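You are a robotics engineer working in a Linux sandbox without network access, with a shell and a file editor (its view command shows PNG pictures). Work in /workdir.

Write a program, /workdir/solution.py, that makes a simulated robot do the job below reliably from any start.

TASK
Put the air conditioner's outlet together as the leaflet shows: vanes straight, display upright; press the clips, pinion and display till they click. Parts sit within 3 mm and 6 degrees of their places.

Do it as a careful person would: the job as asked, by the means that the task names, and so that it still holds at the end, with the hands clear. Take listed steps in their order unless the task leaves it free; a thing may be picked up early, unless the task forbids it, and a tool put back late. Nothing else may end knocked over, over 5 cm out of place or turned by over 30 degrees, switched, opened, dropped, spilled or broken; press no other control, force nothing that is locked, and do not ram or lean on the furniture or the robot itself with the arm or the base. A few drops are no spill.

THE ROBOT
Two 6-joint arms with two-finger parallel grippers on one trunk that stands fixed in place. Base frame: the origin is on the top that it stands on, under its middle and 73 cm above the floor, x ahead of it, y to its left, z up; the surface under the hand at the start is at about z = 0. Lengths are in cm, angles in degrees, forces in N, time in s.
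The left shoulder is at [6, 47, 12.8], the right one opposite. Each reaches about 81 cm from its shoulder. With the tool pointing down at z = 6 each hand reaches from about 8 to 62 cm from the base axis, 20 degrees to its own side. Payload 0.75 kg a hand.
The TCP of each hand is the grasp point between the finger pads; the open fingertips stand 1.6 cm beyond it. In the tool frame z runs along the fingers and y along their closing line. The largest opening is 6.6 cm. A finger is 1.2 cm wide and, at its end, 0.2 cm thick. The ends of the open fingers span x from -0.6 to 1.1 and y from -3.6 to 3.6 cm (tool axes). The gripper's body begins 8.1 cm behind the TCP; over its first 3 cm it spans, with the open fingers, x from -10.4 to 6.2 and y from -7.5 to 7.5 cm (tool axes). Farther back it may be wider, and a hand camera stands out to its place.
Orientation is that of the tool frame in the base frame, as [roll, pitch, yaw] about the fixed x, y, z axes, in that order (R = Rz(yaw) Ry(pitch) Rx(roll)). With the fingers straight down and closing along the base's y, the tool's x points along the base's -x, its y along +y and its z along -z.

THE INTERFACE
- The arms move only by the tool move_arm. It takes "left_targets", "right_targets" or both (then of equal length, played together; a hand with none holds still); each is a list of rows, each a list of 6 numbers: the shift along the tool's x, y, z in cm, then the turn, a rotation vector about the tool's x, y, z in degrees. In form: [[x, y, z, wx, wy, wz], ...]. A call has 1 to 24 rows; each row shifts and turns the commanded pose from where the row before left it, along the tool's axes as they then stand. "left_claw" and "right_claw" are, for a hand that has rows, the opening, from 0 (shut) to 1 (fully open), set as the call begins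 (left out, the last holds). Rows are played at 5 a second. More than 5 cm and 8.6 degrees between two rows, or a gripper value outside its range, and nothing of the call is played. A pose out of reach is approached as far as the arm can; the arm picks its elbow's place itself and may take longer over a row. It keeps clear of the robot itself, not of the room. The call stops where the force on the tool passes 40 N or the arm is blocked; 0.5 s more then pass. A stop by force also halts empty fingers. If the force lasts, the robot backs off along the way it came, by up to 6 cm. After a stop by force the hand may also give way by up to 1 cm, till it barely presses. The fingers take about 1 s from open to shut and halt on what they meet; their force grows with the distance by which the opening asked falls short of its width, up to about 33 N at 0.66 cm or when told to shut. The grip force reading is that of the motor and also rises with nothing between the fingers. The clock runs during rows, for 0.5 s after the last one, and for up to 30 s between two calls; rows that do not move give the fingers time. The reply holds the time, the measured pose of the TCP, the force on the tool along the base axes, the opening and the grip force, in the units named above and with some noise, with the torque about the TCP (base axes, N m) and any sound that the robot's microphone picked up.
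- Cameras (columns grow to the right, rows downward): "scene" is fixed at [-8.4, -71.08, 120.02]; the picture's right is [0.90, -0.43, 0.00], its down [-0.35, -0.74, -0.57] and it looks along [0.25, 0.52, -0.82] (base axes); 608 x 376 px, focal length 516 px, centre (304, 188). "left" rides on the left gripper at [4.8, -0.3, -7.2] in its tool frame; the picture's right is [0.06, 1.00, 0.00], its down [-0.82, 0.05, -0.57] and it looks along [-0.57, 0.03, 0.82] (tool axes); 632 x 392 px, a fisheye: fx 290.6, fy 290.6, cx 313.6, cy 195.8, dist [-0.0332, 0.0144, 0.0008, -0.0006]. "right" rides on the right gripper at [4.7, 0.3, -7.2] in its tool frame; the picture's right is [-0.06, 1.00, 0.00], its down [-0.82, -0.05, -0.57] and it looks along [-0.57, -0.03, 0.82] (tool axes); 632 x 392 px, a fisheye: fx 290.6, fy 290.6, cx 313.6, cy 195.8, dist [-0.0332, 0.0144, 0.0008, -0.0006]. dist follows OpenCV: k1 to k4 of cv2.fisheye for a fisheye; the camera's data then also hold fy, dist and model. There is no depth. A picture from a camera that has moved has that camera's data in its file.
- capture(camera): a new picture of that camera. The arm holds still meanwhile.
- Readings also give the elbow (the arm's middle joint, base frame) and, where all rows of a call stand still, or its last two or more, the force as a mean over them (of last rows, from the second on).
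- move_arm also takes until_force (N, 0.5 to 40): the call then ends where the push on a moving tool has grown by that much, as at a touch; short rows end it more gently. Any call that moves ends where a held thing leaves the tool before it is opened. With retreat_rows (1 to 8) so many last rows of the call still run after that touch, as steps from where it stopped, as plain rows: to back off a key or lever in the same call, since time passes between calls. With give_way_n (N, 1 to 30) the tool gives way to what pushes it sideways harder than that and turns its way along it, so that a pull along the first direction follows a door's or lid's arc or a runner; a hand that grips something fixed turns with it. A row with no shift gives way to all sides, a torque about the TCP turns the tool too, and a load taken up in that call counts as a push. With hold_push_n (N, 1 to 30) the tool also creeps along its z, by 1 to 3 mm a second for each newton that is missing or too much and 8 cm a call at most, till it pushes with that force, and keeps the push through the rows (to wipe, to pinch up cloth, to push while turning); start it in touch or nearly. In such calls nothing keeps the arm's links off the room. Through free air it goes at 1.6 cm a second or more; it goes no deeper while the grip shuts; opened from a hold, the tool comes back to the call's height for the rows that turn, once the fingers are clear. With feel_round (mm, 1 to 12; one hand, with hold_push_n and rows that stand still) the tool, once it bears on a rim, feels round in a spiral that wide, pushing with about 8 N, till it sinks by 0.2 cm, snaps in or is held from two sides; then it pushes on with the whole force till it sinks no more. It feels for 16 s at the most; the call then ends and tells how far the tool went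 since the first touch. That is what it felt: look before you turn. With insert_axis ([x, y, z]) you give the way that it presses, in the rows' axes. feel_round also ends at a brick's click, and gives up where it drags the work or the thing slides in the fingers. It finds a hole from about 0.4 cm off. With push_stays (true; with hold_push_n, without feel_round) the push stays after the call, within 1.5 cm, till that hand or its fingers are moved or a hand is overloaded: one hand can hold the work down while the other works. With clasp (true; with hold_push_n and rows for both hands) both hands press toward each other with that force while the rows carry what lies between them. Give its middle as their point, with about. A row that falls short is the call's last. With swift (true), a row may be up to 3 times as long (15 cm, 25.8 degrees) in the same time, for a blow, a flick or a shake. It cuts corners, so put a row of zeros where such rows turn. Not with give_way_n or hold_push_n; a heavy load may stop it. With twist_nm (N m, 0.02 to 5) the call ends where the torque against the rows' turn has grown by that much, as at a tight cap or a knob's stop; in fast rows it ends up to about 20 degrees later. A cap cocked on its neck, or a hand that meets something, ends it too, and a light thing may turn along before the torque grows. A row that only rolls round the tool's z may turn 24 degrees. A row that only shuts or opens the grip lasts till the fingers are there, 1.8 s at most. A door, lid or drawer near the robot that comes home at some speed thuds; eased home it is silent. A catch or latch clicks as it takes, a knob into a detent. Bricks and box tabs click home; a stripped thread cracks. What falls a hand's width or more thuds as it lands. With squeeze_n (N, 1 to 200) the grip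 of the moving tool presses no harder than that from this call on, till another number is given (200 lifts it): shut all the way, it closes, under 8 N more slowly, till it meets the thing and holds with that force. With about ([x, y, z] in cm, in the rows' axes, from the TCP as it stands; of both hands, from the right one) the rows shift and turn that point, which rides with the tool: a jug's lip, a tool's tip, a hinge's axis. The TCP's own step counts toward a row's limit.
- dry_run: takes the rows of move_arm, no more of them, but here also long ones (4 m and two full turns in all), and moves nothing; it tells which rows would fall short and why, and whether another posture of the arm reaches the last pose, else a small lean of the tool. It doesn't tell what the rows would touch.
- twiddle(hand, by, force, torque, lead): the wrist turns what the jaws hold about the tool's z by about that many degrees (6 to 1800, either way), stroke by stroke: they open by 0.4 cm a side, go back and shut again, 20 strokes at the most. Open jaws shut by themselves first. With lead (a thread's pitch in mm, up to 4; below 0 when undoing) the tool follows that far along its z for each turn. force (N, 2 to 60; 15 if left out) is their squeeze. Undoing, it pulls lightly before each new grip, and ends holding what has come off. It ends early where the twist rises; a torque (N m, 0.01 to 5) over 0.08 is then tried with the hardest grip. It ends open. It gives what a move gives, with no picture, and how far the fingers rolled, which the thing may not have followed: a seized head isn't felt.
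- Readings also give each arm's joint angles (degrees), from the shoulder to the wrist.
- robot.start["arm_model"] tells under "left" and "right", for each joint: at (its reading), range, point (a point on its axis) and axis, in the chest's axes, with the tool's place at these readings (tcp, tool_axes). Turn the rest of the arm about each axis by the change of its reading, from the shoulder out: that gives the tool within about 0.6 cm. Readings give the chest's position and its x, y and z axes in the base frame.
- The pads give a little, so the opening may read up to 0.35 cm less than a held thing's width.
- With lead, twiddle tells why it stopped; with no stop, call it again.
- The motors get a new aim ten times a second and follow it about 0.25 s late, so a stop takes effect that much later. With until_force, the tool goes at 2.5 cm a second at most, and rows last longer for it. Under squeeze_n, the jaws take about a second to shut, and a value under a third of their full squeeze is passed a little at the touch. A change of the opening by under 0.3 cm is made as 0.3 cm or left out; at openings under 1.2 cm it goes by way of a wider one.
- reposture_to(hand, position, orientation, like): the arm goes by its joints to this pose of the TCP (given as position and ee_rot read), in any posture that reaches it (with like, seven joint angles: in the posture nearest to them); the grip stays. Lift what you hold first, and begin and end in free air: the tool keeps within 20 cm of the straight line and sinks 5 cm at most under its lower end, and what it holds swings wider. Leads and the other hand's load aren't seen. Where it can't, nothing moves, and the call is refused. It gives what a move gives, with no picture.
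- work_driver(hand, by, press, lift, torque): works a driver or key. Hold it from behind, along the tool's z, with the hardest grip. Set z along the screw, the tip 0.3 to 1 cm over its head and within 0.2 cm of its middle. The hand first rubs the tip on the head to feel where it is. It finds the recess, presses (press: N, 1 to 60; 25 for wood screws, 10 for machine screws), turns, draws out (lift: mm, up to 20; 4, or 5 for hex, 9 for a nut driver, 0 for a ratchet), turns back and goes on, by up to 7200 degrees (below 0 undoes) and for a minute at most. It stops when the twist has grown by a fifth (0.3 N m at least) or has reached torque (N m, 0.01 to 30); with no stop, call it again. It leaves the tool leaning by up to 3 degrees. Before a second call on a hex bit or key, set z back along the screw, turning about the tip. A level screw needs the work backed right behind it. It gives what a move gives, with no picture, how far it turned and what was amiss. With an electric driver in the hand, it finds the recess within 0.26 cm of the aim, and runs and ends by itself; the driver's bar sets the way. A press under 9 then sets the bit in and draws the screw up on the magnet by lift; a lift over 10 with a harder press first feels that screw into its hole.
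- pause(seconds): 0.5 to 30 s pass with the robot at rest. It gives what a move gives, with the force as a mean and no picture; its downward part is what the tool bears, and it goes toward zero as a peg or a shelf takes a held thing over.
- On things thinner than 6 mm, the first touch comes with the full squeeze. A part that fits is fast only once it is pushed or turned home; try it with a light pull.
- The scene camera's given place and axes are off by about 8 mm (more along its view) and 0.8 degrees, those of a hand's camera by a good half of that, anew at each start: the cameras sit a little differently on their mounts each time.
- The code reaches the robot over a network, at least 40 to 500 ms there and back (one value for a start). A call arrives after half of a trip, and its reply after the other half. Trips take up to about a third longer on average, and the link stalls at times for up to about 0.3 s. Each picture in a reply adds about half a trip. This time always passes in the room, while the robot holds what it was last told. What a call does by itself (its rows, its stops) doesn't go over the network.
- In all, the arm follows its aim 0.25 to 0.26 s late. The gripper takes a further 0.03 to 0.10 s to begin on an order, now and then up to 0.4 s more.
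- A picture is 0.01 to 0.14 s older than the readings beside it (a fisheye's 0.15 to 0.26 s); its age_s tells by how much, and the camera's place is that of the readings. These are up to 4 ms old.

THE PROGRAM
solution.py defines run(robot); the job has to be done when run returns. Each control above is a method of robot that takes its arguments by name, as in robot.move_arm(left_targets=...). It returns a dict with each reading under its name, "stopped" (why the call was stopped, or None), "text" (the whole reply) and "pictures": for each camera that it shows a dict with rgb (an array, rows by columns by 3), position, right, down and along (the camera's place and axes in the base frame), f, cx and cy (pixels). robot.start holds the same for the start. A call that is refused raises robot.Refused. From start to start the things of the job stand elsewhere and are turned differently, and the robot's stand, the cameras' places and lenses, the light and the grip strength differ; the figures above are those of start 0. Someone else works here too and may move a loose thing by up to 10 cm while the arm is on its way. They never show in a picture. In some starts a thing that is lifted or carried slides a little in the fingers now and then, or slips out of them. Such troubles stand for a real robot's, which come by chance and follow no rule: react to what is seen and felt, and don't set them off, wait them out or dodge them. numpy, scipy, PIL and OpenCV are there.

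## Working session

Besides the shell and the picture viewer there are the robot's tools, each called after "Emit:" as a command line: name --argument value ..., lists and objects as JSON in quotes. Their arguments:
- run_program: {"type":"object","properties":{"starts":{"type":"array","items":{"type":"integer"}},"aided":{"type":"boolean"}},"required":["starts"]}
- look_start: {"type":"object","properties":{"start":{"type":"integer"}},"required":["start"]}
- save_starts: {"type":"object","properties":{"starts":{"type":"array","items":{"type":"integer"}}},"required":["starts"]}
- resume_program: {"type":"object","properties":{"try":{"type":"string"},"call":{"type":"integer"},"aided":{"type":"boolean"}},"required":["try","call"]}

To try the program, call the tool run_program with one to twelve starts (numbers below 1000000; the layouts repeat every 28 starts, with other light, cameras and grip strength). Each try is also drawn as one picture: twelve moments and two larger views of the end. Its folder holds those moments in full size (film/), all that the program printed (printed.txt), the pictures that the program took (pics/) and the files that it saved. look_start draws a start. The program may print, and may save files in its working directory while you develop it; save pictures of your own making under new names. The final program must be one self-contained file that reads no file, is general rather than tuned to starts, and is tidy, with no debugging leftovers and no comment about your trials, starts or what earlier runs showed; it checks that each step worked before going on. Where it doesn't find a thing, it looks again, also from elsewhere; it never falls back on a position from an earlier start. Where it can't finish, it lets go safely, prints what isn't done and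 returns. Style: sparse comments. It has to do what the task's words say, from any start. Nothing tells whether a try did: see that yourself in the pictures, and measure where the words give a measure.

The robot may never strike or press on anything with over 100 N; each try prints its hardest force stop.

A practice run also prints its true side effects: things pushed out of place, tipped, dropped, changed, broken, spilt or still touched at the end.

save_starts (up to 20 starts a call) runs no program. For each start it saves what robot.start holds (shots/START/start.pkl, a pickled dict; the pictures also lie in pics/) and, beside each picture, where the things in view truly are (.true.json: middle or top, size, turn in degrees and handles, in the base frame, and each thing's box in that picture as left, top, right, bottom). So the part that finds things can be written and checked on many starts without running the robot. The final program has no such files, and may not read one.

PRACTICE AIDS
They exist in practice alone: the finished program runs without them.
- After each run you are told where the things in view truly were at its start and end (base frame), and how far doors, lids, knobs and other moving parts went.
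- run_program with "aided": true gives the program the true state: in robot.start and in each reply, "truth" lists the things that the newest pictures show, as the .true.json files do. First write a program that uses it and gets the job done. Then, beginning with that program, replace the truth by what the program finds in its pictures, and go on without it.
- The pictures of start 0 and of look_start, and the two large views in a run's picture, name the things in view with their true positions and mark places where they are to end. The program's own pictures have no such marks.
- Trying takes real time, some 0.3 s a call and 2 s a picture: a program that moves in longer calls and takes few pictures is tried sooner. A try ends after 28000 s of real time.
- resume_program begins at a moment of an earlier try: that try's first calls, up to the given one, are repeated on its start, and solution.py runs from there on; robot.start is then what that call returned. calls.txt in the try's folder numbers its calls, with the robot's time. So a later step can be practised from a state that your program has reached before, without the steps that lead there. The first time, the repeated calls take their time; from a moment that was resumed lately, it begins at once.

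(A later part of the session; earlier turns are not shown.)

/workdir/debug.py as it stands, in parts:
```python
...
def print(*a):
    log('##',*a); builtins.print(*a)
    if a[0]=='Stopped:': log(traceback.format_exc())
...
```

Emit:
run_program --starts '[128,144,146,147,148,149,150,151,152,153]'

```text
start 128: the program ran to its end; ended at 2928 s after 1905 calls; force stops 0; side effects: none; picture: runs/037_start128/film.png
truly, at the start (base frame, cm): air vane middle [16.7, 36.5, 3.5], turned -89.0 degrees; air vane middle [16.8, 32.3, 3.5], turned -89.0 degrees; air vane middle [16.9, 28.1, 3.5], turned -89.0 degrees; air vane middle [17.0, 23.9, 3.5], turned -89.0 degrees; air vane middle [25.5, 36.6, 3.5], turned -89.0 degrees; air vane middle [25.6, 32.4, 3.5], turned -89.0 degrees; air vane middle [25.7, 28.2, 3.5], turned -89.0 degrees; air vane middle [25.8, 24.0, 3.5], turned -89.0 degrees; link bar middle [26.8, -5.3, 2.0], turned -124.0 degrees; link bar middle [32.5, -35.7, 2.3], turned -30.0 degrees; louvre flap middle [40.3, -10.6, 1.6], turned -91.0 degrees; swing motor middle [42.5, -43.0, 1.5], turned 149.0 degrees; bearing clip middle [18.4, -43.6, 0.6], turned 114.0 degrees; bearing clip middle [21.3, -28.5, 0.6], turned 52.0 degrees; drive pinion middle [15.9, -20.8, 0.9], turned -144.0 degrees; display module middle [34.4, -47.9, 1.1], turned -159.0 degrees
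truly, at the end (base frame, cm): air vane middle [29.8, -4.5, 3.5], turned -89.0 degrees; air vane middle [29.8, -11.5, 3.5], turned -89.0 degrees; air vane middle [29.8, 0.0, 3.5], turned -90.0 degrees; air vane middle [29.8, 7.0, 3.5], turned -90.0 degrees; air vane middle [29.8, -8.0, 3.5], turned -89.0 degrees; air vane middle [29.8, -14.9, 3.5], turned -89.0 degrees; air vane middle [29.8, 3.5, 3.5], turned -90.0 degrees; air vane middle [29.8, 10.5, 3.5], turned -90.0 degrees; link bar middle [31.6, -9.8, 5.2], turned -90.0 degrees; link bar middle [31.6, 5.1, 5.2], turned 90.0 degrees; louvre flap middle [22.6, -2.3, 3.2], turned -90.0 degrees; swing motor middle [29.4, -20.3, 2.3], turned -89.0 degrees; bearing clip middle [24.0, -17.4, 3.6], turned 90.0 degrees; bearing clip middle [24.0, 12.8, 3.6], turned -90.0 degrees; drive pinion middle [29.8, -20.3, 3.7], turned -141.0 degrees; display module middle [29.0, 15.8, 2.0], turned -90.0 degrees
the left arm would meet the robot
the vane does not lie as was thought
the vane does not lie as was thought
The outlet is put together.
MB 339 cpu 315 calls 1696 pics 203 clock 2928

start 144: the program ran to its end; ended at 2265 s after 1500 calls; force stops 0; side effects: none; picture: runs/037_start144/film.png
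truly, at the start (base frame, cm): air vane middle [20.3, 41.4, 3.5], turned -71.0 degrees; air vane middle [21.6, 37.4, 3.5], turned -71.0 degrees; air vane middle [23.0, 33.4, 3.5], turned -71.0 degrees; air vane middle [24.3, 29.5, 3.5], turned -71.0 degrees; air vane middle [28.6, 44.2, 3.5], turned -71.0 degrees; air vane middle [29.9, 40.2, 3.5], turned -71.0 degrees; air vane middle [31.3, 36.3, 3.5], turned -71.0 degrees; air vane middle [32.6, 32.3, 3.5], turned -71.0 degrees; link bar middle [9.1, -17.1, 1.2], turned 41.0 degrees; link bar middle [24.9, -42.1, 1.2], turned 68.0 degrees; louvre flap middle [35.1, 6.7, 1.6], turned -84.0 degrees; swing motor middle [49.0, -28.5, 1.5], turned -159.0 degrees; bearing clip middle [21.9, -23.1, 0.6], turned -165.0 degrees; bearing clip middle [35.3, -15.1, 0.6], turned -32.0 degrees; drive pinion middle [13.3, 12.3, 0.9], turned 81.0 degrees; display module middle [30.5, -26.6, 1.1], turned -105.0 degrees
truly, at the end (base frame, cm): air vane middle [24.8, -3.0, 3.5], turned -90.0 degrees; air vane middle [24.8, -10.0, 3.5], turned -90.0 degrees; air vane middle [24.8, 12.0, 3.5], turned -90.0 degrees; air vane middle [24.8, 15.5, 3.5], turned -90.0 degrees; air vane middle [24.8, 0.5, 3.5], turned -90.0 degrees; air vane middle [24.8, -6.5, 3.5], turned -90.0 degrees; air vane middle [24.8, 5.0, 3.5], turned -90.0 degrees; air vane middle [24.8, 8.5, 3.5], turned -89.0 degrees; link bar middle [26.7, 10.3, 5.2], turned 90.0 degrees; link bar middle [26.6, -4.8, 5.2], turned 90.0 degrees; louvre flap middle [17.6, 2.7, 3.2], turned -90.0 degrees; swing motor middle [24.4, -15.3, 2.3], turned -90.0 degrees; bearing clip middle [19.0, -12.4, 3.6], turned 90.0 degrees; bearing clip middle [19.0, 17.8, 3.6], turned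 -90.0 degrees; drive pinion middle [24.8, -15.3, 3.7], turned -77.0 degrees; display module middle [24.0, 20.8, 2.0], turned -90.0 degrees
The outlet is put together.
MB 337 cpu 229 calls 1327 pics 163 clock 2264

start 146: the program ran to its end; ended at 2602 s after 1472 calls; force stops 0; side effects: none; picture: runs/037_start146/film.png
truly, at the start (base frame, cm): air vane middle [29.6, 39.9, 3.5], turned -112.0 degrees; air vane middle [28.0, 36.0, 3.5], turned -112.0 degrees; air vane middle [26.5, 32.1, 3.5], turned -112.0 degrees; air vane middle [24.9, 28.2, 3.5], turned -112.0 degrees; air vane middle [37.8, 36.6, 3.5], turned -112.0 degrees; air vane middle [36.2, 32.7, 3.5], turned -112.0 degrees; air vane middle [34.6, 28.8, 3.5], turned -112.0 degrees; air vane middle [33.0, 24.9, 3.5], turned -112.0 degrees; link bar middle [10.0, -28.2, 1.2], turned -21.0 degrees; link bar middle [34.8, -45.0, 1.2], turned -11.0 degrees; louvre flap middle [37.8, 1.8, 1.6], turned -100.0 degrees; swing motor middle [29.0, -29.2, 1.5], turned -162.0 degrees; bearing clip middle [54.1, -24.8, 0.6], turned 63.0 degrees; bearing clip middle [35.5, -30.8, 0.6], turned -20.0 degrees; drive pinion middle [41.3, -27.6, 0.9], turned -109.0 degrees; display module middle [36.0, -20.8, 1.1], turned -120.0 degrees
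truly, at the end (base frame, cm): air vane middle [24.8, 0.5, 3.5], turned -90.0 degrees; air vane middle [24.8, -6.5, 3.5], turned -91.0 degrees; air vane middle [24.8, 5.0, 3.5], turned -91.0 degrees; air vane middle [24.8, 15.5, 3.5], turned -89.0 degrees; air vane middle [24.8, -3.0, 3.5], turned -91.0 degrees; air vane middle [24.8, -10.0, 3.5], turned -89.0 degrees; air vane middle [24.8, 8.5, 3.5], turned -92.0 degrees; air vane middle [24.8, 12.0, 3.5], turned -89.0 degrees; link bar middle [26.6, 10.3, 5.2], turned 90.0 degrees; link bar middle [26.6, -4.8, 5.2], turned 90.0 degrees; louvre flap middle [17.6, 2.8, 3.2], turned -90.0 degrees; swing motor middle [24.3, -15.3, 2.3], turned -90.0 degrees; bearing clip middle [19.0, -12.4, 3.6], turned 90.0 degrees; bearing clip middle [19.0, 17.8, 3.6], turned -90.0 degrees; drive pinion middle [24.7, -15.3, 3.7], turned -66.0 degrees; display module middle [24.0, 20.8, 1.9], turned -90.0 degrees
the right arm would meet the robot
The outlet is put together.
MB 339 cpu 249 calls 1304 pics 163 clock 2602

start 147: the program ran to its end; ended at 2986 s after 1704 calls; force stops 0; side effects: none; picture: runs/037_start147/film.png
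truly, at the start (base frame, cm): air vane middle [19.5, 38.2, 3.5], turned -70.0 degrees; air vane middle [21.0, 34.3, 3.5], turned -70.0 degrees; air vane middle [22.4, 30.3, 3.5], turned -70.0 degrees; air vane middle [23.9, 26.4, 3.5], turned -70.0 degrees; air vane middle [27.8, 41.2, 3.5], turned -70.0 degrees; air vane middle [29.3, 37.3, 3.5], turned -70.0 degrees; air vane middle [30.7, 33.3, 3.5], turned -70.0 degrees; air vane middle [32.1, 29.4, 3.5], turned -70.0 degrees; link bar middle [51.4, -29.1, 1.2], turned -166.0 degrees; link bar middle [26.5, 5.3, 2.0], turned -84.0 degrees; louvre flap middle [40.4, 3.5, 1.6], turned -89.0 degrees; swing motor middle [57.3, -37.5, 1.5], turned 149.0 degrees; bearing clip middle [18.7, -45.9, 0.6], turned 72.0 degrees; bearing clip middle [39.7, -22.7, 0.6], turned 79.0 degrees; drive pinion middle [10.0, -34.2, 0.9], turned 65.0 degrees; display module middle [40.3, -37.9, 1.1], turned 9.0 degrees
truly, at the end (base frame, cm): air vane middle [29.8, -8.0, 3.5], turned -90.0 degrees; air vane middle [29.8, -15.0, 3.5], turned -90.0 degrees; air vane middle [29.8, 3.5, 3.5], turned -91.0 degrees; air vane middle [29.8, 10.4, 3.5], turned -91.0 degrees; air vane middle [29.8, -4.5, 3.5], turned -90.0 degrees; air vane middle [29.8, -11.5, 3.5], turned -90.0 degrees; air vane middle [29.8, 0.0, 3.5], turned -91.0 degrees; air vane middle [29.8, 7.0, 3.5], turned -91.0 degrees; link bar middle [31.6, -9.8, 5.2], turned -90.0 degrees; link bar middle [31.7, 5.3, 5.2], turned -90.0 degrees; louvre flap middle [22.6, -2.3, 3.2], turned -90.0 degrees; swing motor middle [29.4, -20.3, 2.3], turned -90.0 degrees; bearing clip middle [24.0, -17.4, 3.6], turned 90.0 degrees; bearing clip middle [24.0, 12.8, 3.6], turned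 -90.0 degrees; drive pinion middle [29.8, -20.3, 3.7], turned 43.0 degrees; display module middle [29.0, 15.8, 1.9], turned -90.0 degrees
The outlet is put together.
MB 335 cpu 215 calls 1517 pics 179 clock 2986

start 148: the program ran to its end; ended at 2348 s after 1654 calls; force stops 0; side effects: none; picture: runs/037_start148/film.png
truly, at the start (base frame, cm): air vane middle [19.6, 39.2, 3.5], turned -113.0 degrees; air vane middle [17.9, 35.3, 3.5], turned -113.0 degrees; air vane middle [16.3, 31.4, 3.5], turned -113.0 degrees; air vane middle [14.7, 27.6, 3.5], turned -113.0 degrees; air vane middle [27.7, 35.7, 3.5], turned -113.0 degrees; air vane middle [26.0, 31.9, 3.5], turned -113.0 degrees; air vane middle [24.4, 28.0, 3.5], turned -113.0 degrees; air vane middle [22.8, 24.1, 3.5], turned -113.0 degrees; link bar middle [40.4, -23.3, 1.2], turned 14.0 degrees; link bar middle [30.5, -32.1, 1.9], turned -42.0 degrees; louvre flap middle [43.0, 2.2, 1.6], turned -83.0 degrees; swing motor middle [55.8, -33.7, 1.5], turned 71.0 degrees; bearing clip middle [14.9, -35.6, 0.6], turned -15.0 degrees; bearing clip middle [11.1, -3.2, 0.6], turned -169.0 degrees; drive pinion middle [9.0, -17.6, 0.9], turned 129.0 degrees; display module middle [23.3, -45.1, 1.1], turned 166.0 degrees
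truly, at the end (base frame, cm): air vane middle [29.8, -4.5, 3.5], turned -90.0 degrees; air vane middle [29.8, -8.0, 3.5], turned -89.0 degrees; air vane middle [29.8, -15.0, 3.5], turned -90.0 degrees; air vane middle [29.8, 3.5, 3.5], turned -91.0 degrees; air vane middle [29.8, -11.5, 3.5], turned -89.0 degrees; air vane middle [29.8, 0.0, 3.5], turned -90.0 degrees; air vane middle [29.8, 7.0, 3.5], turned -90.0 degrees; air vane middle [29.8, 10.5, 3.5], turned -90.0 degrees; link bar middle [31.6, -9.7, 5.2], turned 90.0 degrees; link bar middle [31.6, 5.3, 5.2], turned 90.0 degrees; louvre flap middle [22.6, -2.3, 3.2], turned -90.0 degrees; swing motor middle [29.4, -20.3, 2.3], turned -89.0 degrees; bearing clip middle [24.0, -17.4, 3.6], turned 90.0 degrees; bearing clip middle [24.0, 12.8, 3.6], turned -90.0 degrees; drive pinion middle [29.8, -20.3, 3.7], turned 75.0 degrees; display module middle [29.0, 15.8, 1.9], turned -90.0 degrees
The outlet is put together.
MB 336 cpu 244 calls 1471 pics 175 clock 2348

start 149: the program ran to its end; ended at 2402 s after 1621 calls; force stops 0; side effects: none; picture: runs/037_start149/film.png
truly, at the start (base frame, cm): air vane middle [19.2, 39.5, 3.5], turned -89.0 degrees; air vane middle [19.3, 35.3, 3.5], turned -89.0 degrees; air vane middle [19.4, 31.1, 3.5], turned -89.0 degrees; air vane middle [19.5, 26.9, 3.5], turned -89.0 degrees; air vane middle [28.0, 39.7, 3.5], turned -89.0 degrees; air vane middle [28.1, 35.5, 3.5], turned -89.0 degrees; air vane middle [28.2, 31.3, 3.5], turned -89.0 degrees; air vane middle [28.3, 27.1, 3.5], turned -89.0 degrees; link bar middle [15.4, -20.7, 1.6], turned -179.0 degrees; link bar middle [24.9, -4.9, 2.0], turned -76.0 degrees; louvre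 flap middle [42.1, -0.4, 1.6], turned -92.0 degrees; swing motor middle [54.3, -34.5, 1.5], turned -136.0 degrees; bearing clip middle [12.4, -16.5, 0.6], turned 39.0 degrees; bearing clip middle [19.5, -28.0, 0.6], turned -41.0 degrees; drive pinion middle [40.1, -21.3, 0.9], turned 117.0 degrees; display module middle [39.2, -29.2, 1.1], turned -118.0 degrees
truly, at the end (base frame, cm): air vane middle [29.8, -4.5, 3.5], turned -90.0 degrees; air vane middle [29.8, -11.5, 3.5], turned -89.0 degrees; air vane middle [29.8, 0.0, 3.5], turned -91.0 degrees; air vane middle [29.8, 7.0, 3.5], turned -90.0 degrees; air vane middle [29.8, -8.0, 3.5], turned -90.0 degrees; air vane middle [29.8, -14.9, 3.5], turned -89.0 degrees; air vane middle [29.8, 3.5, 3.5], turned -90.0 degrees; air vane middle [29.8, 10.5, 3.5], turned -89.0 degrees; link bar middle [31.7, 5.2, 5.2], turned 90.0 degrees; link bar middle [31.6, -9.7, 5.2], turned -90.0 degrees; louvre flap middle [22.6, -2.3, 3.2], turned -90.0 degrees; swing motor middle [29.3, -20.3, 2.3], turned -90.0 degrees; bearing clip middle [24.0, 12.9, 3.6], turned -90.0 degrees; bearing clip middle [24.0, -17.4, 3.6], turned 90.0 degrees; drive pinion middle [29.7, -20.3, 3.7], turned 135.0 degrees; display module middle [29.0, 15.8, 1.9], turned -90.0 degrees
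The outlet is put together.
MB 336 cpu 236 calls 1438 pics 172 clock 2402

start 150: the program ran to its end; ended at 2199 s after 1574 calls; force stops 0; side effects: none; picture: runs/037_start150/film.png
truly, at the start (base frame, cm): air vane middle [14.5, 33.7, 3.5], turned -117.0 degrees; air vane middle [12.6, 29.9, 3.5], turned -117.0 degrees; air vane middle [10.7, 26.2, 3.5], turned -117.0 degrees; air vane middle [8.9, 22.4, 3.5], turned -117.0 degrees; air vane middle [22.4, 29.7, 3.5], turned -117.0 degrees; air vane middle [20.5, 26.0, 3.5], turned -117.0 degrees; air vane middle [18.6, 22.2, 3.5], turned -117.0 degrees; air vane middle [16.7, 18.5, 3.5], turned -117.0 degrees; link bar middle [24.0, -27.9, 0.6], turned 61.0 degrees; link bar middle [19.7, -43.1, 1.2], turned 134.0 degrees; louvre flap middle [40.5, 6.6, 1.6], turned -89.0 degrees; swing motor middle [34.5, -54.1, 1.5], turned 138.0 degrees; bearing clip middle [20.7, -33.6, 0.6], turned -32.0 degrees; drive pinion middle [15.5, -6.8, 0.9], turned -11.0 degrees; display module middle [45.3, -27.7, 1.1], turned -49.0 degrees; louvre rest middle [40.4, 6.6, 0.6], turned -89.0 degrees
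truly, at the end (base frame, cm): air vane middle [29.8, -4.5, 3.5], turned -90.0 degrees; air vane middle [29.8, -8.0, 3.5], turned -90.0 degrees; air vane middle [29.8, -15.0, 3.5], turned -90.0 degrees; air vane middle [29.8, 0.0, 3.5], turned -91.0 degrees; air vane middle [29.8, -11.5, 3.5], turned -90.0 degrees; air vane middle [29.8, 3.5, 3.5], turned -90.0 degrees; air vane middle [29.8, 7.0, 3.5], turned -90.0 degrees; air vane middle [29.8, 10.5, 3.5], turned -90.0 degrees; link bar middle [31.7, 5.2, 5.2], turned 90.0 degrees; link bar middle [31.6, -9.8, 5.2], turned 90.0 degrees; louvre flap middle [22.6, -2.2, 3.2], turned -90.0 degrees; swing motor middle [29.4, -20.3, 2.3], turned -89.0 degrees; bearing clip middle [24.0, -17.4, 3.6], turned 90.0 degrees; bearing clip middle [24.0, 12.8, 3.6], turned -89.0 degrees; drive pinion middle [29.8, -20.3, 3.7], turned -26.0 degrees; display module middle [29.0, 15.8, 1.9], turned -90.0 degrees
the motor does not lie as was thought
The outlet is put together.
MB 336 cpu 219 calls 1395 pics 168 clock 2199

start 151: the program ran to its end; ended at 2631 s after 1592 calls; force stops 0; side effects: none; picture: runs/037_start151/film.png
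truly, at the start (base frame, cm): air vane middle [12.3, 31.8, 3.5], turned -63.0 degrees; air vane middle [14.1, 28.1, 3.5], turned -63.0 degrees; air vane middle [16.0, 24.3, 3.5], turned -63.0 degrees; air vane middle [17.9, 20.5, 3.5], turned -63.0 degrees; air vane middle [20.1, 35.7, 3.5], turned -63.0 degrees; air vane middle [22.0, 32.0, 3.5], turned -63.0 degrees; air vane middle [23.9, 28.2, 3.5], turned -63.0 degrees; air vane middle [25.8, 24.5, 3.5], turned -63.0 degrees; link bar middle [22.4, -40.7, 2.4], turned -76.0 degrees; link bar middle [51.8, -36.3, 1.2], turned 156.0 degrees; louvre flap middle [40.2, 1.4, 1.6], turned -97.0 degrees; swing motor middle [45.6, -45.6, 1.5], turned 5.0 degrees; bearing clip middle [28.8, -49.7, 0.6], turned -91.0 degrees; bearing clip middle [19.1, -7.6, 0.6], turned 31.0 degrees; drive pinion middle [40.9, -26.0, 0.9], turned 36.0 degrees; display module middle [5.6, -15.3, 1.1], turned -56.0 degrees
truly, at the end (base frame, cm): air vane middle [29.8, -8.0, 3.5], turned -90.0 degrees; air vane middle [29.8, -15.0, 3.5], turned -90.0 degrees; air vane middle [29.8, 3.5, 3.5], turned -90.0 degrees; air vane middle [29.8, 7.0, 3.5], turned -90.0 degrees; air vane middle [29.8, -4.5, 3.5], turned -90.0 degrees; air vane middle [29.8, -11.5, 3.5], turned -90.0 degrees; air vane middle [29.8, 0.0, 3.5], turned -90.0 degrees; air vane middle [29.8, 10.5, 3.5], turned -90.0 degrees; link bar middle [31.6, 5.3, 5.2], turned 90.0 degrees; link bar middle [31.7, -9.8, 5.2], turned -90.0 degrees; louvre flap middle [22.7, -2.2, 3.2], turned -90.0 degrees; swing motor middle [29.4, -20.3, 2.3], turned -89.0 degrees; bearing clip middle [24.0, -17.4, 3.6], turned 90.0 degrees; bearing clip middle [24.0, 12.8, 3.6], turned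 -89.0 degrees; drive pinion middle [29.8, -20.3, 3.7], turned 74.0 degrees; display module middle [29.0, 15.8, 1.9], turned -90.0 degrees
the clip does not lie as was thought
The outlet is put together.
MB 336 cpu 279 calls 1410 pics 173 clock 2630

start 152: the program ran to its end; ended at 2962 s after 1835 calls; force stops 0; side effects: none; picture: runs/037_start152/film.png
truly, at the start (base frame, cm): air vane middle [32.5, 41.8, 3.5], turned -114.0 degrees; air vane middle [30.7, 38.0, 3.5], turned -114.0 degrees; air vane middle [29.0, 34.1, 3.5], turned -114.0 degrees; air vane middle [27.3, 30.3, 3.5], turned -114.0 degrees; air vane middle [40.5, 38.1, 3.5], turned -114.0 degrees; air vane middle [38.8, 34.3, 3.5], turned -114.0 degrees; air vane middle [37.0, 30.5, 3.5], turned -114.0 degrees; air vane middle [35.3, 26.7, 3.5], turned -114.0 degrees; link bar middle [6.0, -32.2, 1.2], turned -5.0 degrees; link bar middle [51.3, -41.5, 1.2], turned 99.0 degrees; louvre flap middle [42.1, 0.6, 1.6], turned -87.0 degrees; swing motor middle [9.3, -5.0, 1.5], turned -151.0 degrees; bearing clip middle [52.6, -17.2, 0.6], turned 50.0 degrees; bearing clip middle [31.2, -26.5, 0.6], turned 86.0 degrees; drive pinion middle [56.7, -24.3, 0.9], turned 131.0 degrees; display module middle [32.5, -44.4, 1.1], turned -40.0 degrees
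truly, at the end (base frame, cm): air vane middle [29.8, -4.5, 3.5], turned -90.0 degrees; air vane middle [29.8, -11.5, 3.5], turned -90.0 degrees; air vane middle [29.8, 0.0, 3.5], turned -90.0 degrees; air vane middle [29.8, 7.0, 3.5], turned -90.0 degrees; air vane middle [29.8, -8.0, 3.5], turned -90.0 degrees; air vane middle [29.8, -15.0, 3.5], turned -90.0 degrees; air vane middle [29.8, 3.5, 3.5], turned -90.0 degrees; air vane middle [29.8, 10.5, 3.5], turned -90.0 degrees; link bar middle [31.5, 5.3, 5.2], turned -90.0 degrees; link bar middle [31.7, -9.8, 5.2], turned -90.0 degrees; louvre flap middle [22.6, -2.2, 3.2], turned -90.0 degrees; swing motor middle [29.4, -20.3, 2.3], turned -88.0 degrees; bearing clip middle [24.0, -17.4, 3.6], turned 90.0 degrees; bearing clip middle [24.0, 12.8, 3.6], turned -90.0 degrees; drive pinion middle [29.8, -20.3, 3.7], turned -166.0 degrees; display module middle [29.0, 15.8, 1.9], turned -90.0 degrees
the flap has slipped out
the flap does not lie as was thought
solution.py:795: RuntimeWarning: invalid value encountered in divide
  return gain / shown.sum(1) ** .5 / shown.sum(1).mean() ** .5
the pinion would not go in
the pinion would not go in
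The outlet is put together.
MB 336 cpu 284 calls 1635 pics 196 clock 2962

start 153: the program ran to its end; ended at 2715 s after 1638 calls; force stops 0; side effects: none; picture: runs/037_start153/film.png
truly, at the start (base frame, cm): air vane middle [32.6, 41.6, 3.5], turned -90.0 degrees; air vane middle [32.6, 37.4, 3.5], turned -90.0 degrees; air vane middle [32.6, 33.2, 3.5], turned -90.0 degrees; air vane middle [32.7, 29.0, 3.5], turned -90.0 degrees; air vane middle [41.4, 41.6, 3.5], turned -90.0 degrees; air vane middle [41.4, 37.4, 3.5], turned -90.0 degrees; air vane middle [41.4, 33.2, 3.5], turned -90.0 degrees; air vane middle [41.5, 29.0, 3.5], turned -90.0 degrees; link bar middle [32.0, -45.6, 1.2], turned -20.0 degrees; link bar middle [9.2, -30.8, 1.2], turned -42.0 degrees; louvre flap middle [37.9, 4.2, 1.6], turned -86.0 degrees; swing motor middle [1.2, -8.6, 1.5], turned 14.0 degrees; bearing clip middle [38.9, -15.8, 0.6], turned -102.0 degrees; bearing clip middle [30.5, -8.1, 0.6], turned -79.0 degrees; drive pinion middle [14.4, -22.5, 0.9], turned -110.0 degrees; display module middle [36.4, -22.2, 1.1], turned -4.0 degrees
truly, at the end (base frame, cm): air vane middle [24.8, -3.0, 3.5], turned -91.0 degrees; air vane middle [24.8, -10.0, 3.5], turned -90.0 degrees; air vane middle [24.8, 12.1, 3.5], turned -88.0 degrees; air vane middle [24.8, 15.6, 3.5], turned -88.0 degrees; air vane middle [24.8, 0.5, 3.5], turned -91.0 degrees; air vane middle [24.8, -6.5, 3.5], turned -89.0 degrees; air vane middle [24.8, 5.1, 3.5], turned -88.0 degrees; air vane middle [24.8, 8.6, 3.5], turned -88.0 degrees; link bar middle [26.7, -4.7, 5.2], turned 90.0 degrees; link bar middle [26.6, 10.3, 5.2], turned 90.0 degrees; louvre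 flap middle [17.6, 2.6, 3.2], turned -90.0 degrees; swing motor middle [24.3, -15.3, 2.3], turned -89.0 degrees; bearing clip middle [19.0, 17.9, 3.6], turned -90.0 degrees; drive pinion middle [24.7, -15.3, 3.7], turned -135.0 degrees; display module middle [24.0, 20.8, 1.9], turned -90.0 degrees; vane peg board middle [36.9, 35.4, 1.0], turned -89.0 degrees
the vane does not lie as was thought
the motor does not lie as was thought
The outlet is put together.
MB 333 cpu 251 calls 1451 pics 181 clock 2715
```

View /workdir/runs/037_start153/film.png

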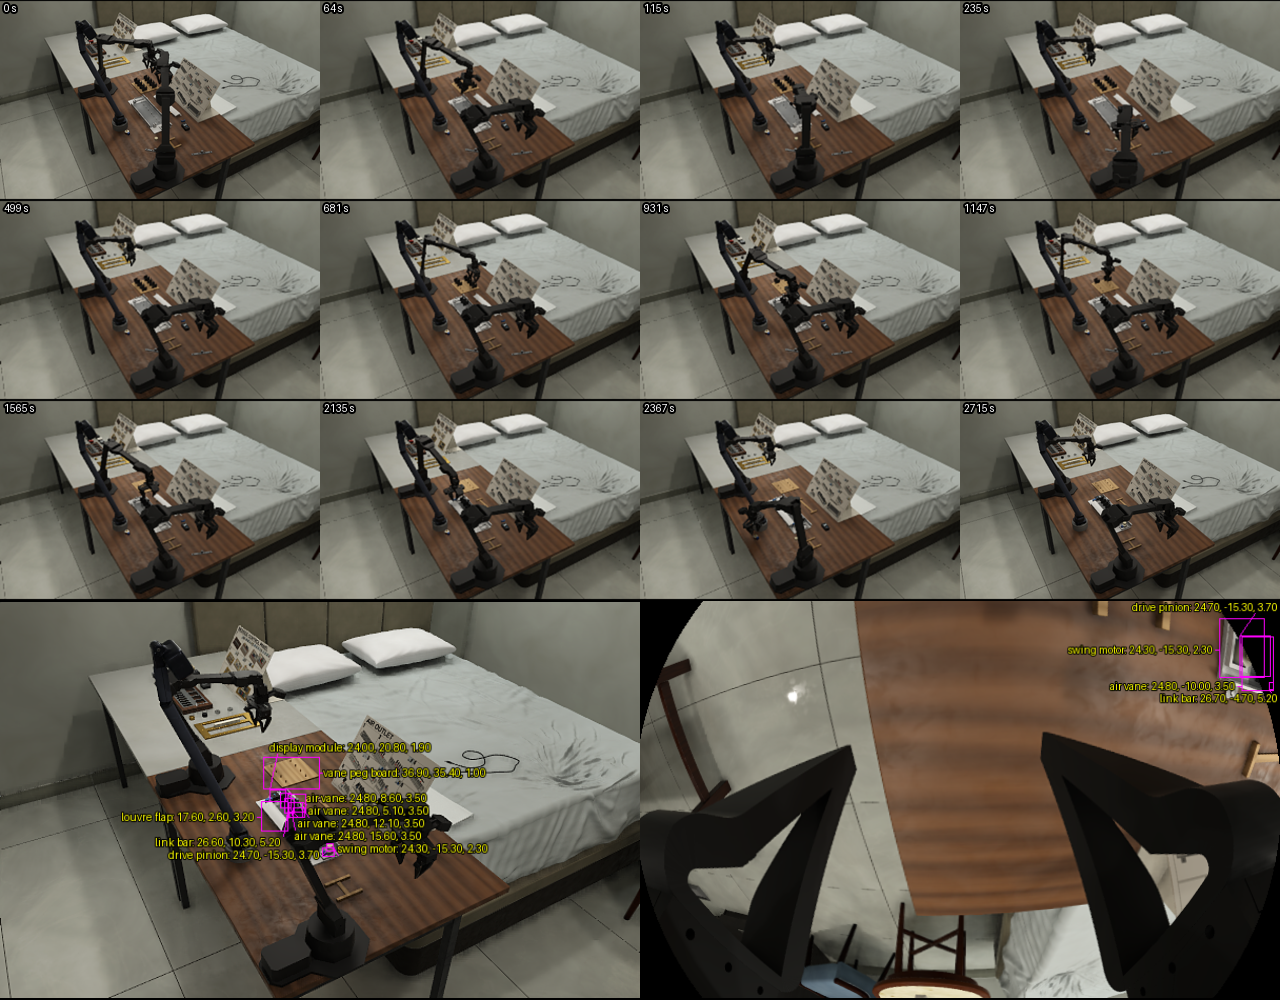

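```bash
cd /workdir; grep -A60 "PLAN right clip" runs/037_start153/log.txt | grep "REPLY\|PLAN" | head -4; L=runs/037_start152/log.txt; n=$(grep -n "PLAN pinion" $L | head -1 | cut -d: -f1); tail -n +$n $L | grep -v "check" | awk '/cmd/{last=$0;next}{if(last && p)print last; last=""; p=($0~/push 5/); if($0~/PLAN|grip|##|REPLY/)print}' | cut -c1-130 | head -70; echo; for r in runs/03[0-7]_*; do grep "PLAN pinion.*SEAT" $r/log.txt | head -1 | awk -v r=$(basename $r) -v n=$(grep -c "> feel_round" $r/log.txt) '{sub(/.*c[0-9]+ /,""); print r, n, $0}'; done | sed 's/from.*w 2.16 ->//; s/slop.*//' | awk '$2>0'; echo; for r in runs/03[0-7]_*; do grep "PLAN pinion.*SEAT" $r/log.txt | head -1 | awk -v r=$(basename $r) -v n=$(grep -c "> feel_round" $r/log.txt) '{sub(/.*lean/,""); print n, $1}'; done | sort | uniq -c
```

```text
PLAN right clip t2143 c1163 right from [ 38.4 -15.9   0.5] lean (-35, 0) w 2.70 -> [ 31.1 -31.5   0. ] lean (50, 0) slop 5 up 0 
PLAN right clip t2230 c1197 right from [ 31.1 -31.5   0.6] lean (0, 0) w 2.70 -> [ 18.5 -12.3   2.8] lean (0, 0) slop 0 up 0 SEAT
   REPLY right None ['heard: snap']
PLAN motor t2314 c1247 right from [ 0.7 -8.3  1.4] lean (-15, 0) w 2.80 -> [ 24.3 -15.3   0.8] lean (-15, 0) slop 0 up 0 SEAT
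PLAN pinion t2369 c1332 right from [ 56.9 -24.3   0.8] lean (5, 0) w 2.16 -> [ 30.  -20.2   2.9] lean (5, 0) slop 0 up 0 SEAT
     grip 0.85 of 0.85 [ 0.01 -0.    0.01  0.   -0.22 -0.  ] w 2.05
     grip 0.69 of 0.77 0.75 [-0.   -0.    0.   -0.   -0.01  0.  ] w 2.05
     grip 0.75 of 0.75 [ 0.   -0.    0.   -0.   -0.02  0.  ] w 2.05
        cmd  -0.3  -0.6  -1.5 | off   0.5   0.8   5.7    0.2  -0.1  -0.1 | F  -4.4   0.9  11.7 b 10.0 push 5.8
   REPLY right None ['the right tool went since the first touch: [0.01, 0.05, -0.03]']
     grip 0.76 of 0.77 [-0.    0.    0.    0.    0.03  0.  ] w 2.05
        cmd  -1.2  -0.0  -1.5 | off   1.7   0.0   5.4    0.4  -0.3  -0.0 | F   1.3  -0.9  11.6 b 11.0 push 6.8
   REPLY right None ['the right tool went since the first touch: [0.01, 0.06, -0.02]']
     grip 0.77 of 0.78 [0.   0.   0.   0.   0.03 0.  ] w 2.05
        cmd  -0.7   0.6  -1.5 | off   1.3  -0.6   5.7    0.5  -0.4  -0.1 | F   5.1  -1.3  11.5 b 11.6 push 7.4
   REPLY right None ['the right tool went since the first touch: [0.01, 0.06, -0.01]']
## the pinion would not go in
     grip 0.74 of 0.74 [0.01 0.   0.01 0.09 0.49 0.  ] w 2.05
PLAN pinion t2533 c1411 right from [ 30.3 -29.6   6. ] lean (-1, 0) w 2.16 -> [ 30.  -20.2   2.9] lean (5, 0) slop 0 up 0 SEAT
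     grip 0.74 of 0.73 [ 0.    0.    0.    0.01 -0.02  0.  ] w 2.05
     grip 0.76 of 0.76 [-0.    0.   -0.    0.01  0.04  0.  ] w 2.05
        cmd   0.0   0.3  -1.5 | off   1.5  -0.7   5.0    0.2  -0.3  -0.4 | F  -2.2  -1.0  12.8 b 11.4 push 7.2
   REPLY right None ['the right tool went since the first touch: [-0.01, 0.02, -0.01]']
     grip 0.77 of 0.76 [0.   0.   0.   0.   0.03 0.  ] w 2.05
        cmd  -0.6   0.1  -1.5 | off   0.9  -0.1   5.0    0.2  -0.0   0.4 | F  -0.2  -0.0  10.2 b 9.2 push 5.1
   REPLY right None ['the right tool went since the first touch: [0.0, 0.02, -0.02]']
     grip 0.74 of 0.72 [ 0. -0.  0. -0.  0.  0.] w 2.05
        cmd  -0.4  -0.4  -1.5 | off   1.0   0.5   4.7    0.2  -0.2  -0.1 | F   3.8  -0.0  12.0 b 11.6 push 7.5
   REPLY right None ['the right tool went since the first touch: [0.02, 0.04, -0.01]']
## the pinion would not go in
     grip 0.62 of 0.62 0.63 [ 0.02 -0.    0.01 -0.01  0.12  0.  ] w 2.05
PLAN pinion t2654 c1466 right from [ 29.5 -29.5   5.7] lean (-2, 1) w 2.16 -> [ 30. -29.  -0.] lean (5, 0) slop 0 up 0 
     grip 0.60 of 0.60 [ 0.    0.    0.   -0.    0.02  0.  ] w 2.05
PLAN pinion t2683 c1481 right from [ 29.9 -29.1   0.8] lean (0, 0) w 2.16 -> [ 30.  -20.2   2.9] lean (0, 0) slop 0 up 0 SEAT
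     grip 0.79 of 0.79 [-0.01 -0.   -0.   -0.01 -0.13 -0.  ] w 2.05
     grip 0.85 of 0.84 [-0.   -0.   -0.   -0.01  0.06  0.  ] w 2.05
     grip 0.74 of 0.76 [-0.    0.   -0.   -0.    0.03  0.  ] w 2.05
        cmd  -0.4   0.2  -1.5 | off   1.1  -0.2   4.3    0.2  -0.0  -0.1 | F  -2.1  -0.2  11.5 b 11.6 push 7.4
   REPLY right None ['the right tool went since the first touch: [0.01, 0.05, 0.0]']
     grip 0.79 of 0.78 [-0.    0.   -0.   -0.    0.03  0.  ] w 2.05
        cmd   0.1  -0.1  -1.4 | off   0.4  -0.1  -0.6    0.0  -0.0  -0.0 | F   0.3   0.1   5.0 b 4.3 push 0.1
   REPLY right None ['heard: snap']
PLAN display t2792 c1545 right from [ 32.7 -44.3   1.1] lean (0, 0) w 3.20 -> [12.  0.  0.] lean (0, 0) slop 0 up 0 
     grip 0.96 of 0.96 [-0.01 -0.   -0.01  0.08 -0.07 -0.24] w 3.10
     grip 0.80 of 0.80 0.92 [ 0.04 -0.    0.16 -0.04 -0.29  0.14] w 3.10
PLAN display t2859 c1579 left from [12.  -0.   1.1] lean (0, 0) w 3.20 -> [29.1 15.9  0.8] lean (0, 0) slop 0 up 0 SEAT
     grip 0.93 of 0.93 [-0.04  0.   -0.01  0.32  0.08  0.16] w 3.10
     grip 0.96 of 0.96 [-0.    0.    0.01  0.03  0.2  -0.03] w 3.10
     grip 0.92 of 0.91 [ 0.   -0.    0.    0.    0.09  0.05] w 3.10
        cmd  -0.1  -0.0  -1.5 | off   0.2  -0.2   2.0   -0.1  -0.2  -0.1 | F   1.0  -0.6  10.8 b 9.9 push 5.6
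   REPLY left None ['heard: snap']
## The outlet is put together.
## MB 336 cpu 284 calls 1635 pics 196 clock 2962

030_start89 1 right  [ 30.5 -20.4   2.9] lean (0, 0) 
031_start114 1 right  [ 29.7 -20.4   2.9] lean (25, 0) 
031_start79 1 right  [ 29.9 -15.9   2.9] lean (0, 0) 
032_start119 1 right  [ 29.6 -20.4   2.9] lean (-5, 0) 
032_start123 1 right  [ 29.5 -20.6   2.9] lean (0, 0) 
032_start124 16 right  [ 30.1 -20.2   2.9] lean (5, 0) 
033_start121 1 right  [ 30.  -19.9   2.9] lean (0, 0) 
033_start124 1 right  [ 30.1 -20.2   2.9] lean (5, 0) 
033_start129 1 right  [ 29.3 -20.3   2.9] lean (0, 0) 
034_start118 1 right  [ 25.3 -15.    2.9] lean (0, 0) 
036_start138 1 right  [ 29.8 -19.9   2.9] lean (0, 0) 
036_start139 1 right  [ 30.9 -20.1   2.9] lean (0, 0) 
036_start142 6 right  [ 29.7 -20.4   2.9] lean (25, 0) 
036_start143 1 right  [ 30.2 -20.    2.9] lean (0, 0) 
036_start145 1 right  [ 30.5 -20.4   2.9] lean (0, 0) 
037_start128 1 right  [ 30.2 -20.2   2.9] lean (0, 0) 
037_start144 1 right  [ 25.  -15.3   2.9] lean (-15, 0) 
037_start146 1 right  [ 25.2 -15.    2.9] lean (0, 0) 
037_start152 7 right  [ 30.  -20.2   2.9] lean (5, 0) 
037_start153 1 right  [ 24.3 -15.3   2.9] lean (0, 0) 

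      1 0 (-15,
      1 0 (-20,
      3 0 (-5,
     31 0 (0,
      1 1 (-15,
      1 1 (-5,
     13 1 (0,
      1 1 (25,
      1 1 (5,
      1 16 (5,
      1 6 (25,
      1 7 (5,grep: runs/035_start140/log.txt: No such file or directory
grep: runs/035_start140/log.txt: No such file or directory
grep: runs/035_start140/log.txt: No such file or directory
grep: runs/035_start140/log.txt: No such file or directory
```

```bash
cd /workdir && awk '{if(p && $2-t>8 && $2>2360 && $2<2720) print prev" -> "$0; p=1; t=$2; prev=$0}' runs/037_start152/calls.txt | head -20; sed -n 1,3p runs/037_start152/calls.txt
```

```text
1544 2427.5 s move_arm -> 1545 2444.4 s move_arm
1563 2468.0 s move_arm -> 1564 2484.9 s move_arm
1582 2508.8 s move_arm -> 1583 2525.7 s move_arm
1606 2554.2 s move_arm -> 1607 2571.1 s move_arm
1623 2592.0 s move_arm -> 1624 2608.9 s move_arm
1639 2628.5 s move_arm -> 1640 2645.4 s move_arm
1647 2653.7 s capture -> 1648 2661.9 s dry_run
1 2.1 s move_arm
2 3.3 s pause
3 3.6 s capture
```

```bash
cd /workdir && cat > solution.py <<'E'
import numpy as np
from scipy.spatial.transform import Rotation
W=4
def run(robot):
    s=robot.start; print(s['right_position'],s['right_ft_force'])
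    R=Rotation.from_euler('xyz',s['right_ee_rot'],degrees=True).as_matrix()
    r=robot.move_arm(right_targets=[[0.]*6]*3,hold_push_n=8,feel_round=W,insert_axis=(-R[2]).tolist())
    print(r['clock']-s['clock'],r['right_position'],r['right_ft_force'],[l for l in r['text'].split('\n') if not l.startswith(('left','right_','chest','clock'))])
E
```

```text
(no output)
```

Emit:
resume_program --try "037_start152" --call 1544

```text
start 152: the program ran to its end; ended at 2438 s after 1 calls; force stops 0; side effects: outlet pinion is still touched; picture: runs/038_start152/film.png
truly, at the start (base frame, cm): air vane middle [32.5, 41.8, 3.5], turned -114.0 degrees; air vane middle [30.7, 38.0, 3.5], turned -114.0 degrees; air vane middle [29.0, 34.1, 3.5], turned -114.0 degrees; air vane middle [27.3, 30.3, 3.5], turned -114.0 degrees; air vane middle [40.5, 38.1, 3.5], turned -114.0 degrees; air vane middle [38.8, 34.3, 3.5], turned -114.0 degrees; air vane middle [37.0, 30.5, 3.5], turned -114.0 degrees; air vane middle [35.3, 26.7, 3.5], turned -114.0 degrees; link bar middle [6.0, -32.2, 1.2], turned -5.0 degrees; link bar middle [51.3, -41.5, 1.2], turned 99.0 degrees; louvre flap middle [42.1, 0.6, 1.6], turned -87.0 degrees; swing motor middle [9.3, -5.0, 1.5], turned -151.0 degrees; bearing clip middle [52.6, -17.2, 0.6], turned 50.0 degrees; bearing clip middle [31.2, -26.5, 0.6], turned 86.0 degrees; drive pinion middle [56.7, -24.3, 0.9], turned 131.0 degrees; display module middle [32.5, -44.4, 1.1], turned -40.0 degrees
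truly, at the end (base frame, cm): air vane middle [29.8, -4.5, 3.5], turned -90.0 degrees; air vane middle [29.8, -11.5, 3.5], turned -90.0 degrees; air vane middle [29.8, 0.0, 3.5], turned -90.0 degrees; air vane middle [29.8, 7.0, 3.5], turned -90.0 degrees; air vane middle [29.8, -8.0, 3.5], turned -90.0 degrees; air vane middle [29.8, -15.0, 3.5], turned -90.0 degrees; air vane middle [29.8, 3.5, 3.5], turned -90.0 degrees; air vane middle [29.8, 10.5, 3.5], turned -90.0 degrees; link bar middle [31.5, 5.3, 5.2], turned -90.0 degrees; link bar middle [31.7, -9.8, 5.2], turned -90.0 degrees; louvre flap middle [22.6, -2.2, 3.2], turned -90.0 degrees; swing motor middle [29.4, -20.4, 2.4], turned -90.0 degrees; bearing clip middle [24.0, -17.4, 3.6], turned 90.0 degrees; bearing clip middle [24.0, 12.8, 3.6], turned -90.0 degrees; drive pinion middle [29.9, -20.5, 4.1], turned 165.0 degrees; display module middle [32.5, -44.4, 1.1], turned -40.0 degrees
[30.04, -20.12, 6.15] [-3.0, -3.5, 11.5]
10.099999999999909 [30.08, -20.43, 5.62] [1.6, 2.4, 0.0] ["right joints allow a turn about the tool's z of: [190.0, -160.0]", 'the right tool went since the first touch: [0.05, -0.34, -0.54]', 'stopped in row 3 (right hand): it sank and bears again, or is held from two sides; the commanded pose is now the measured one']
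```

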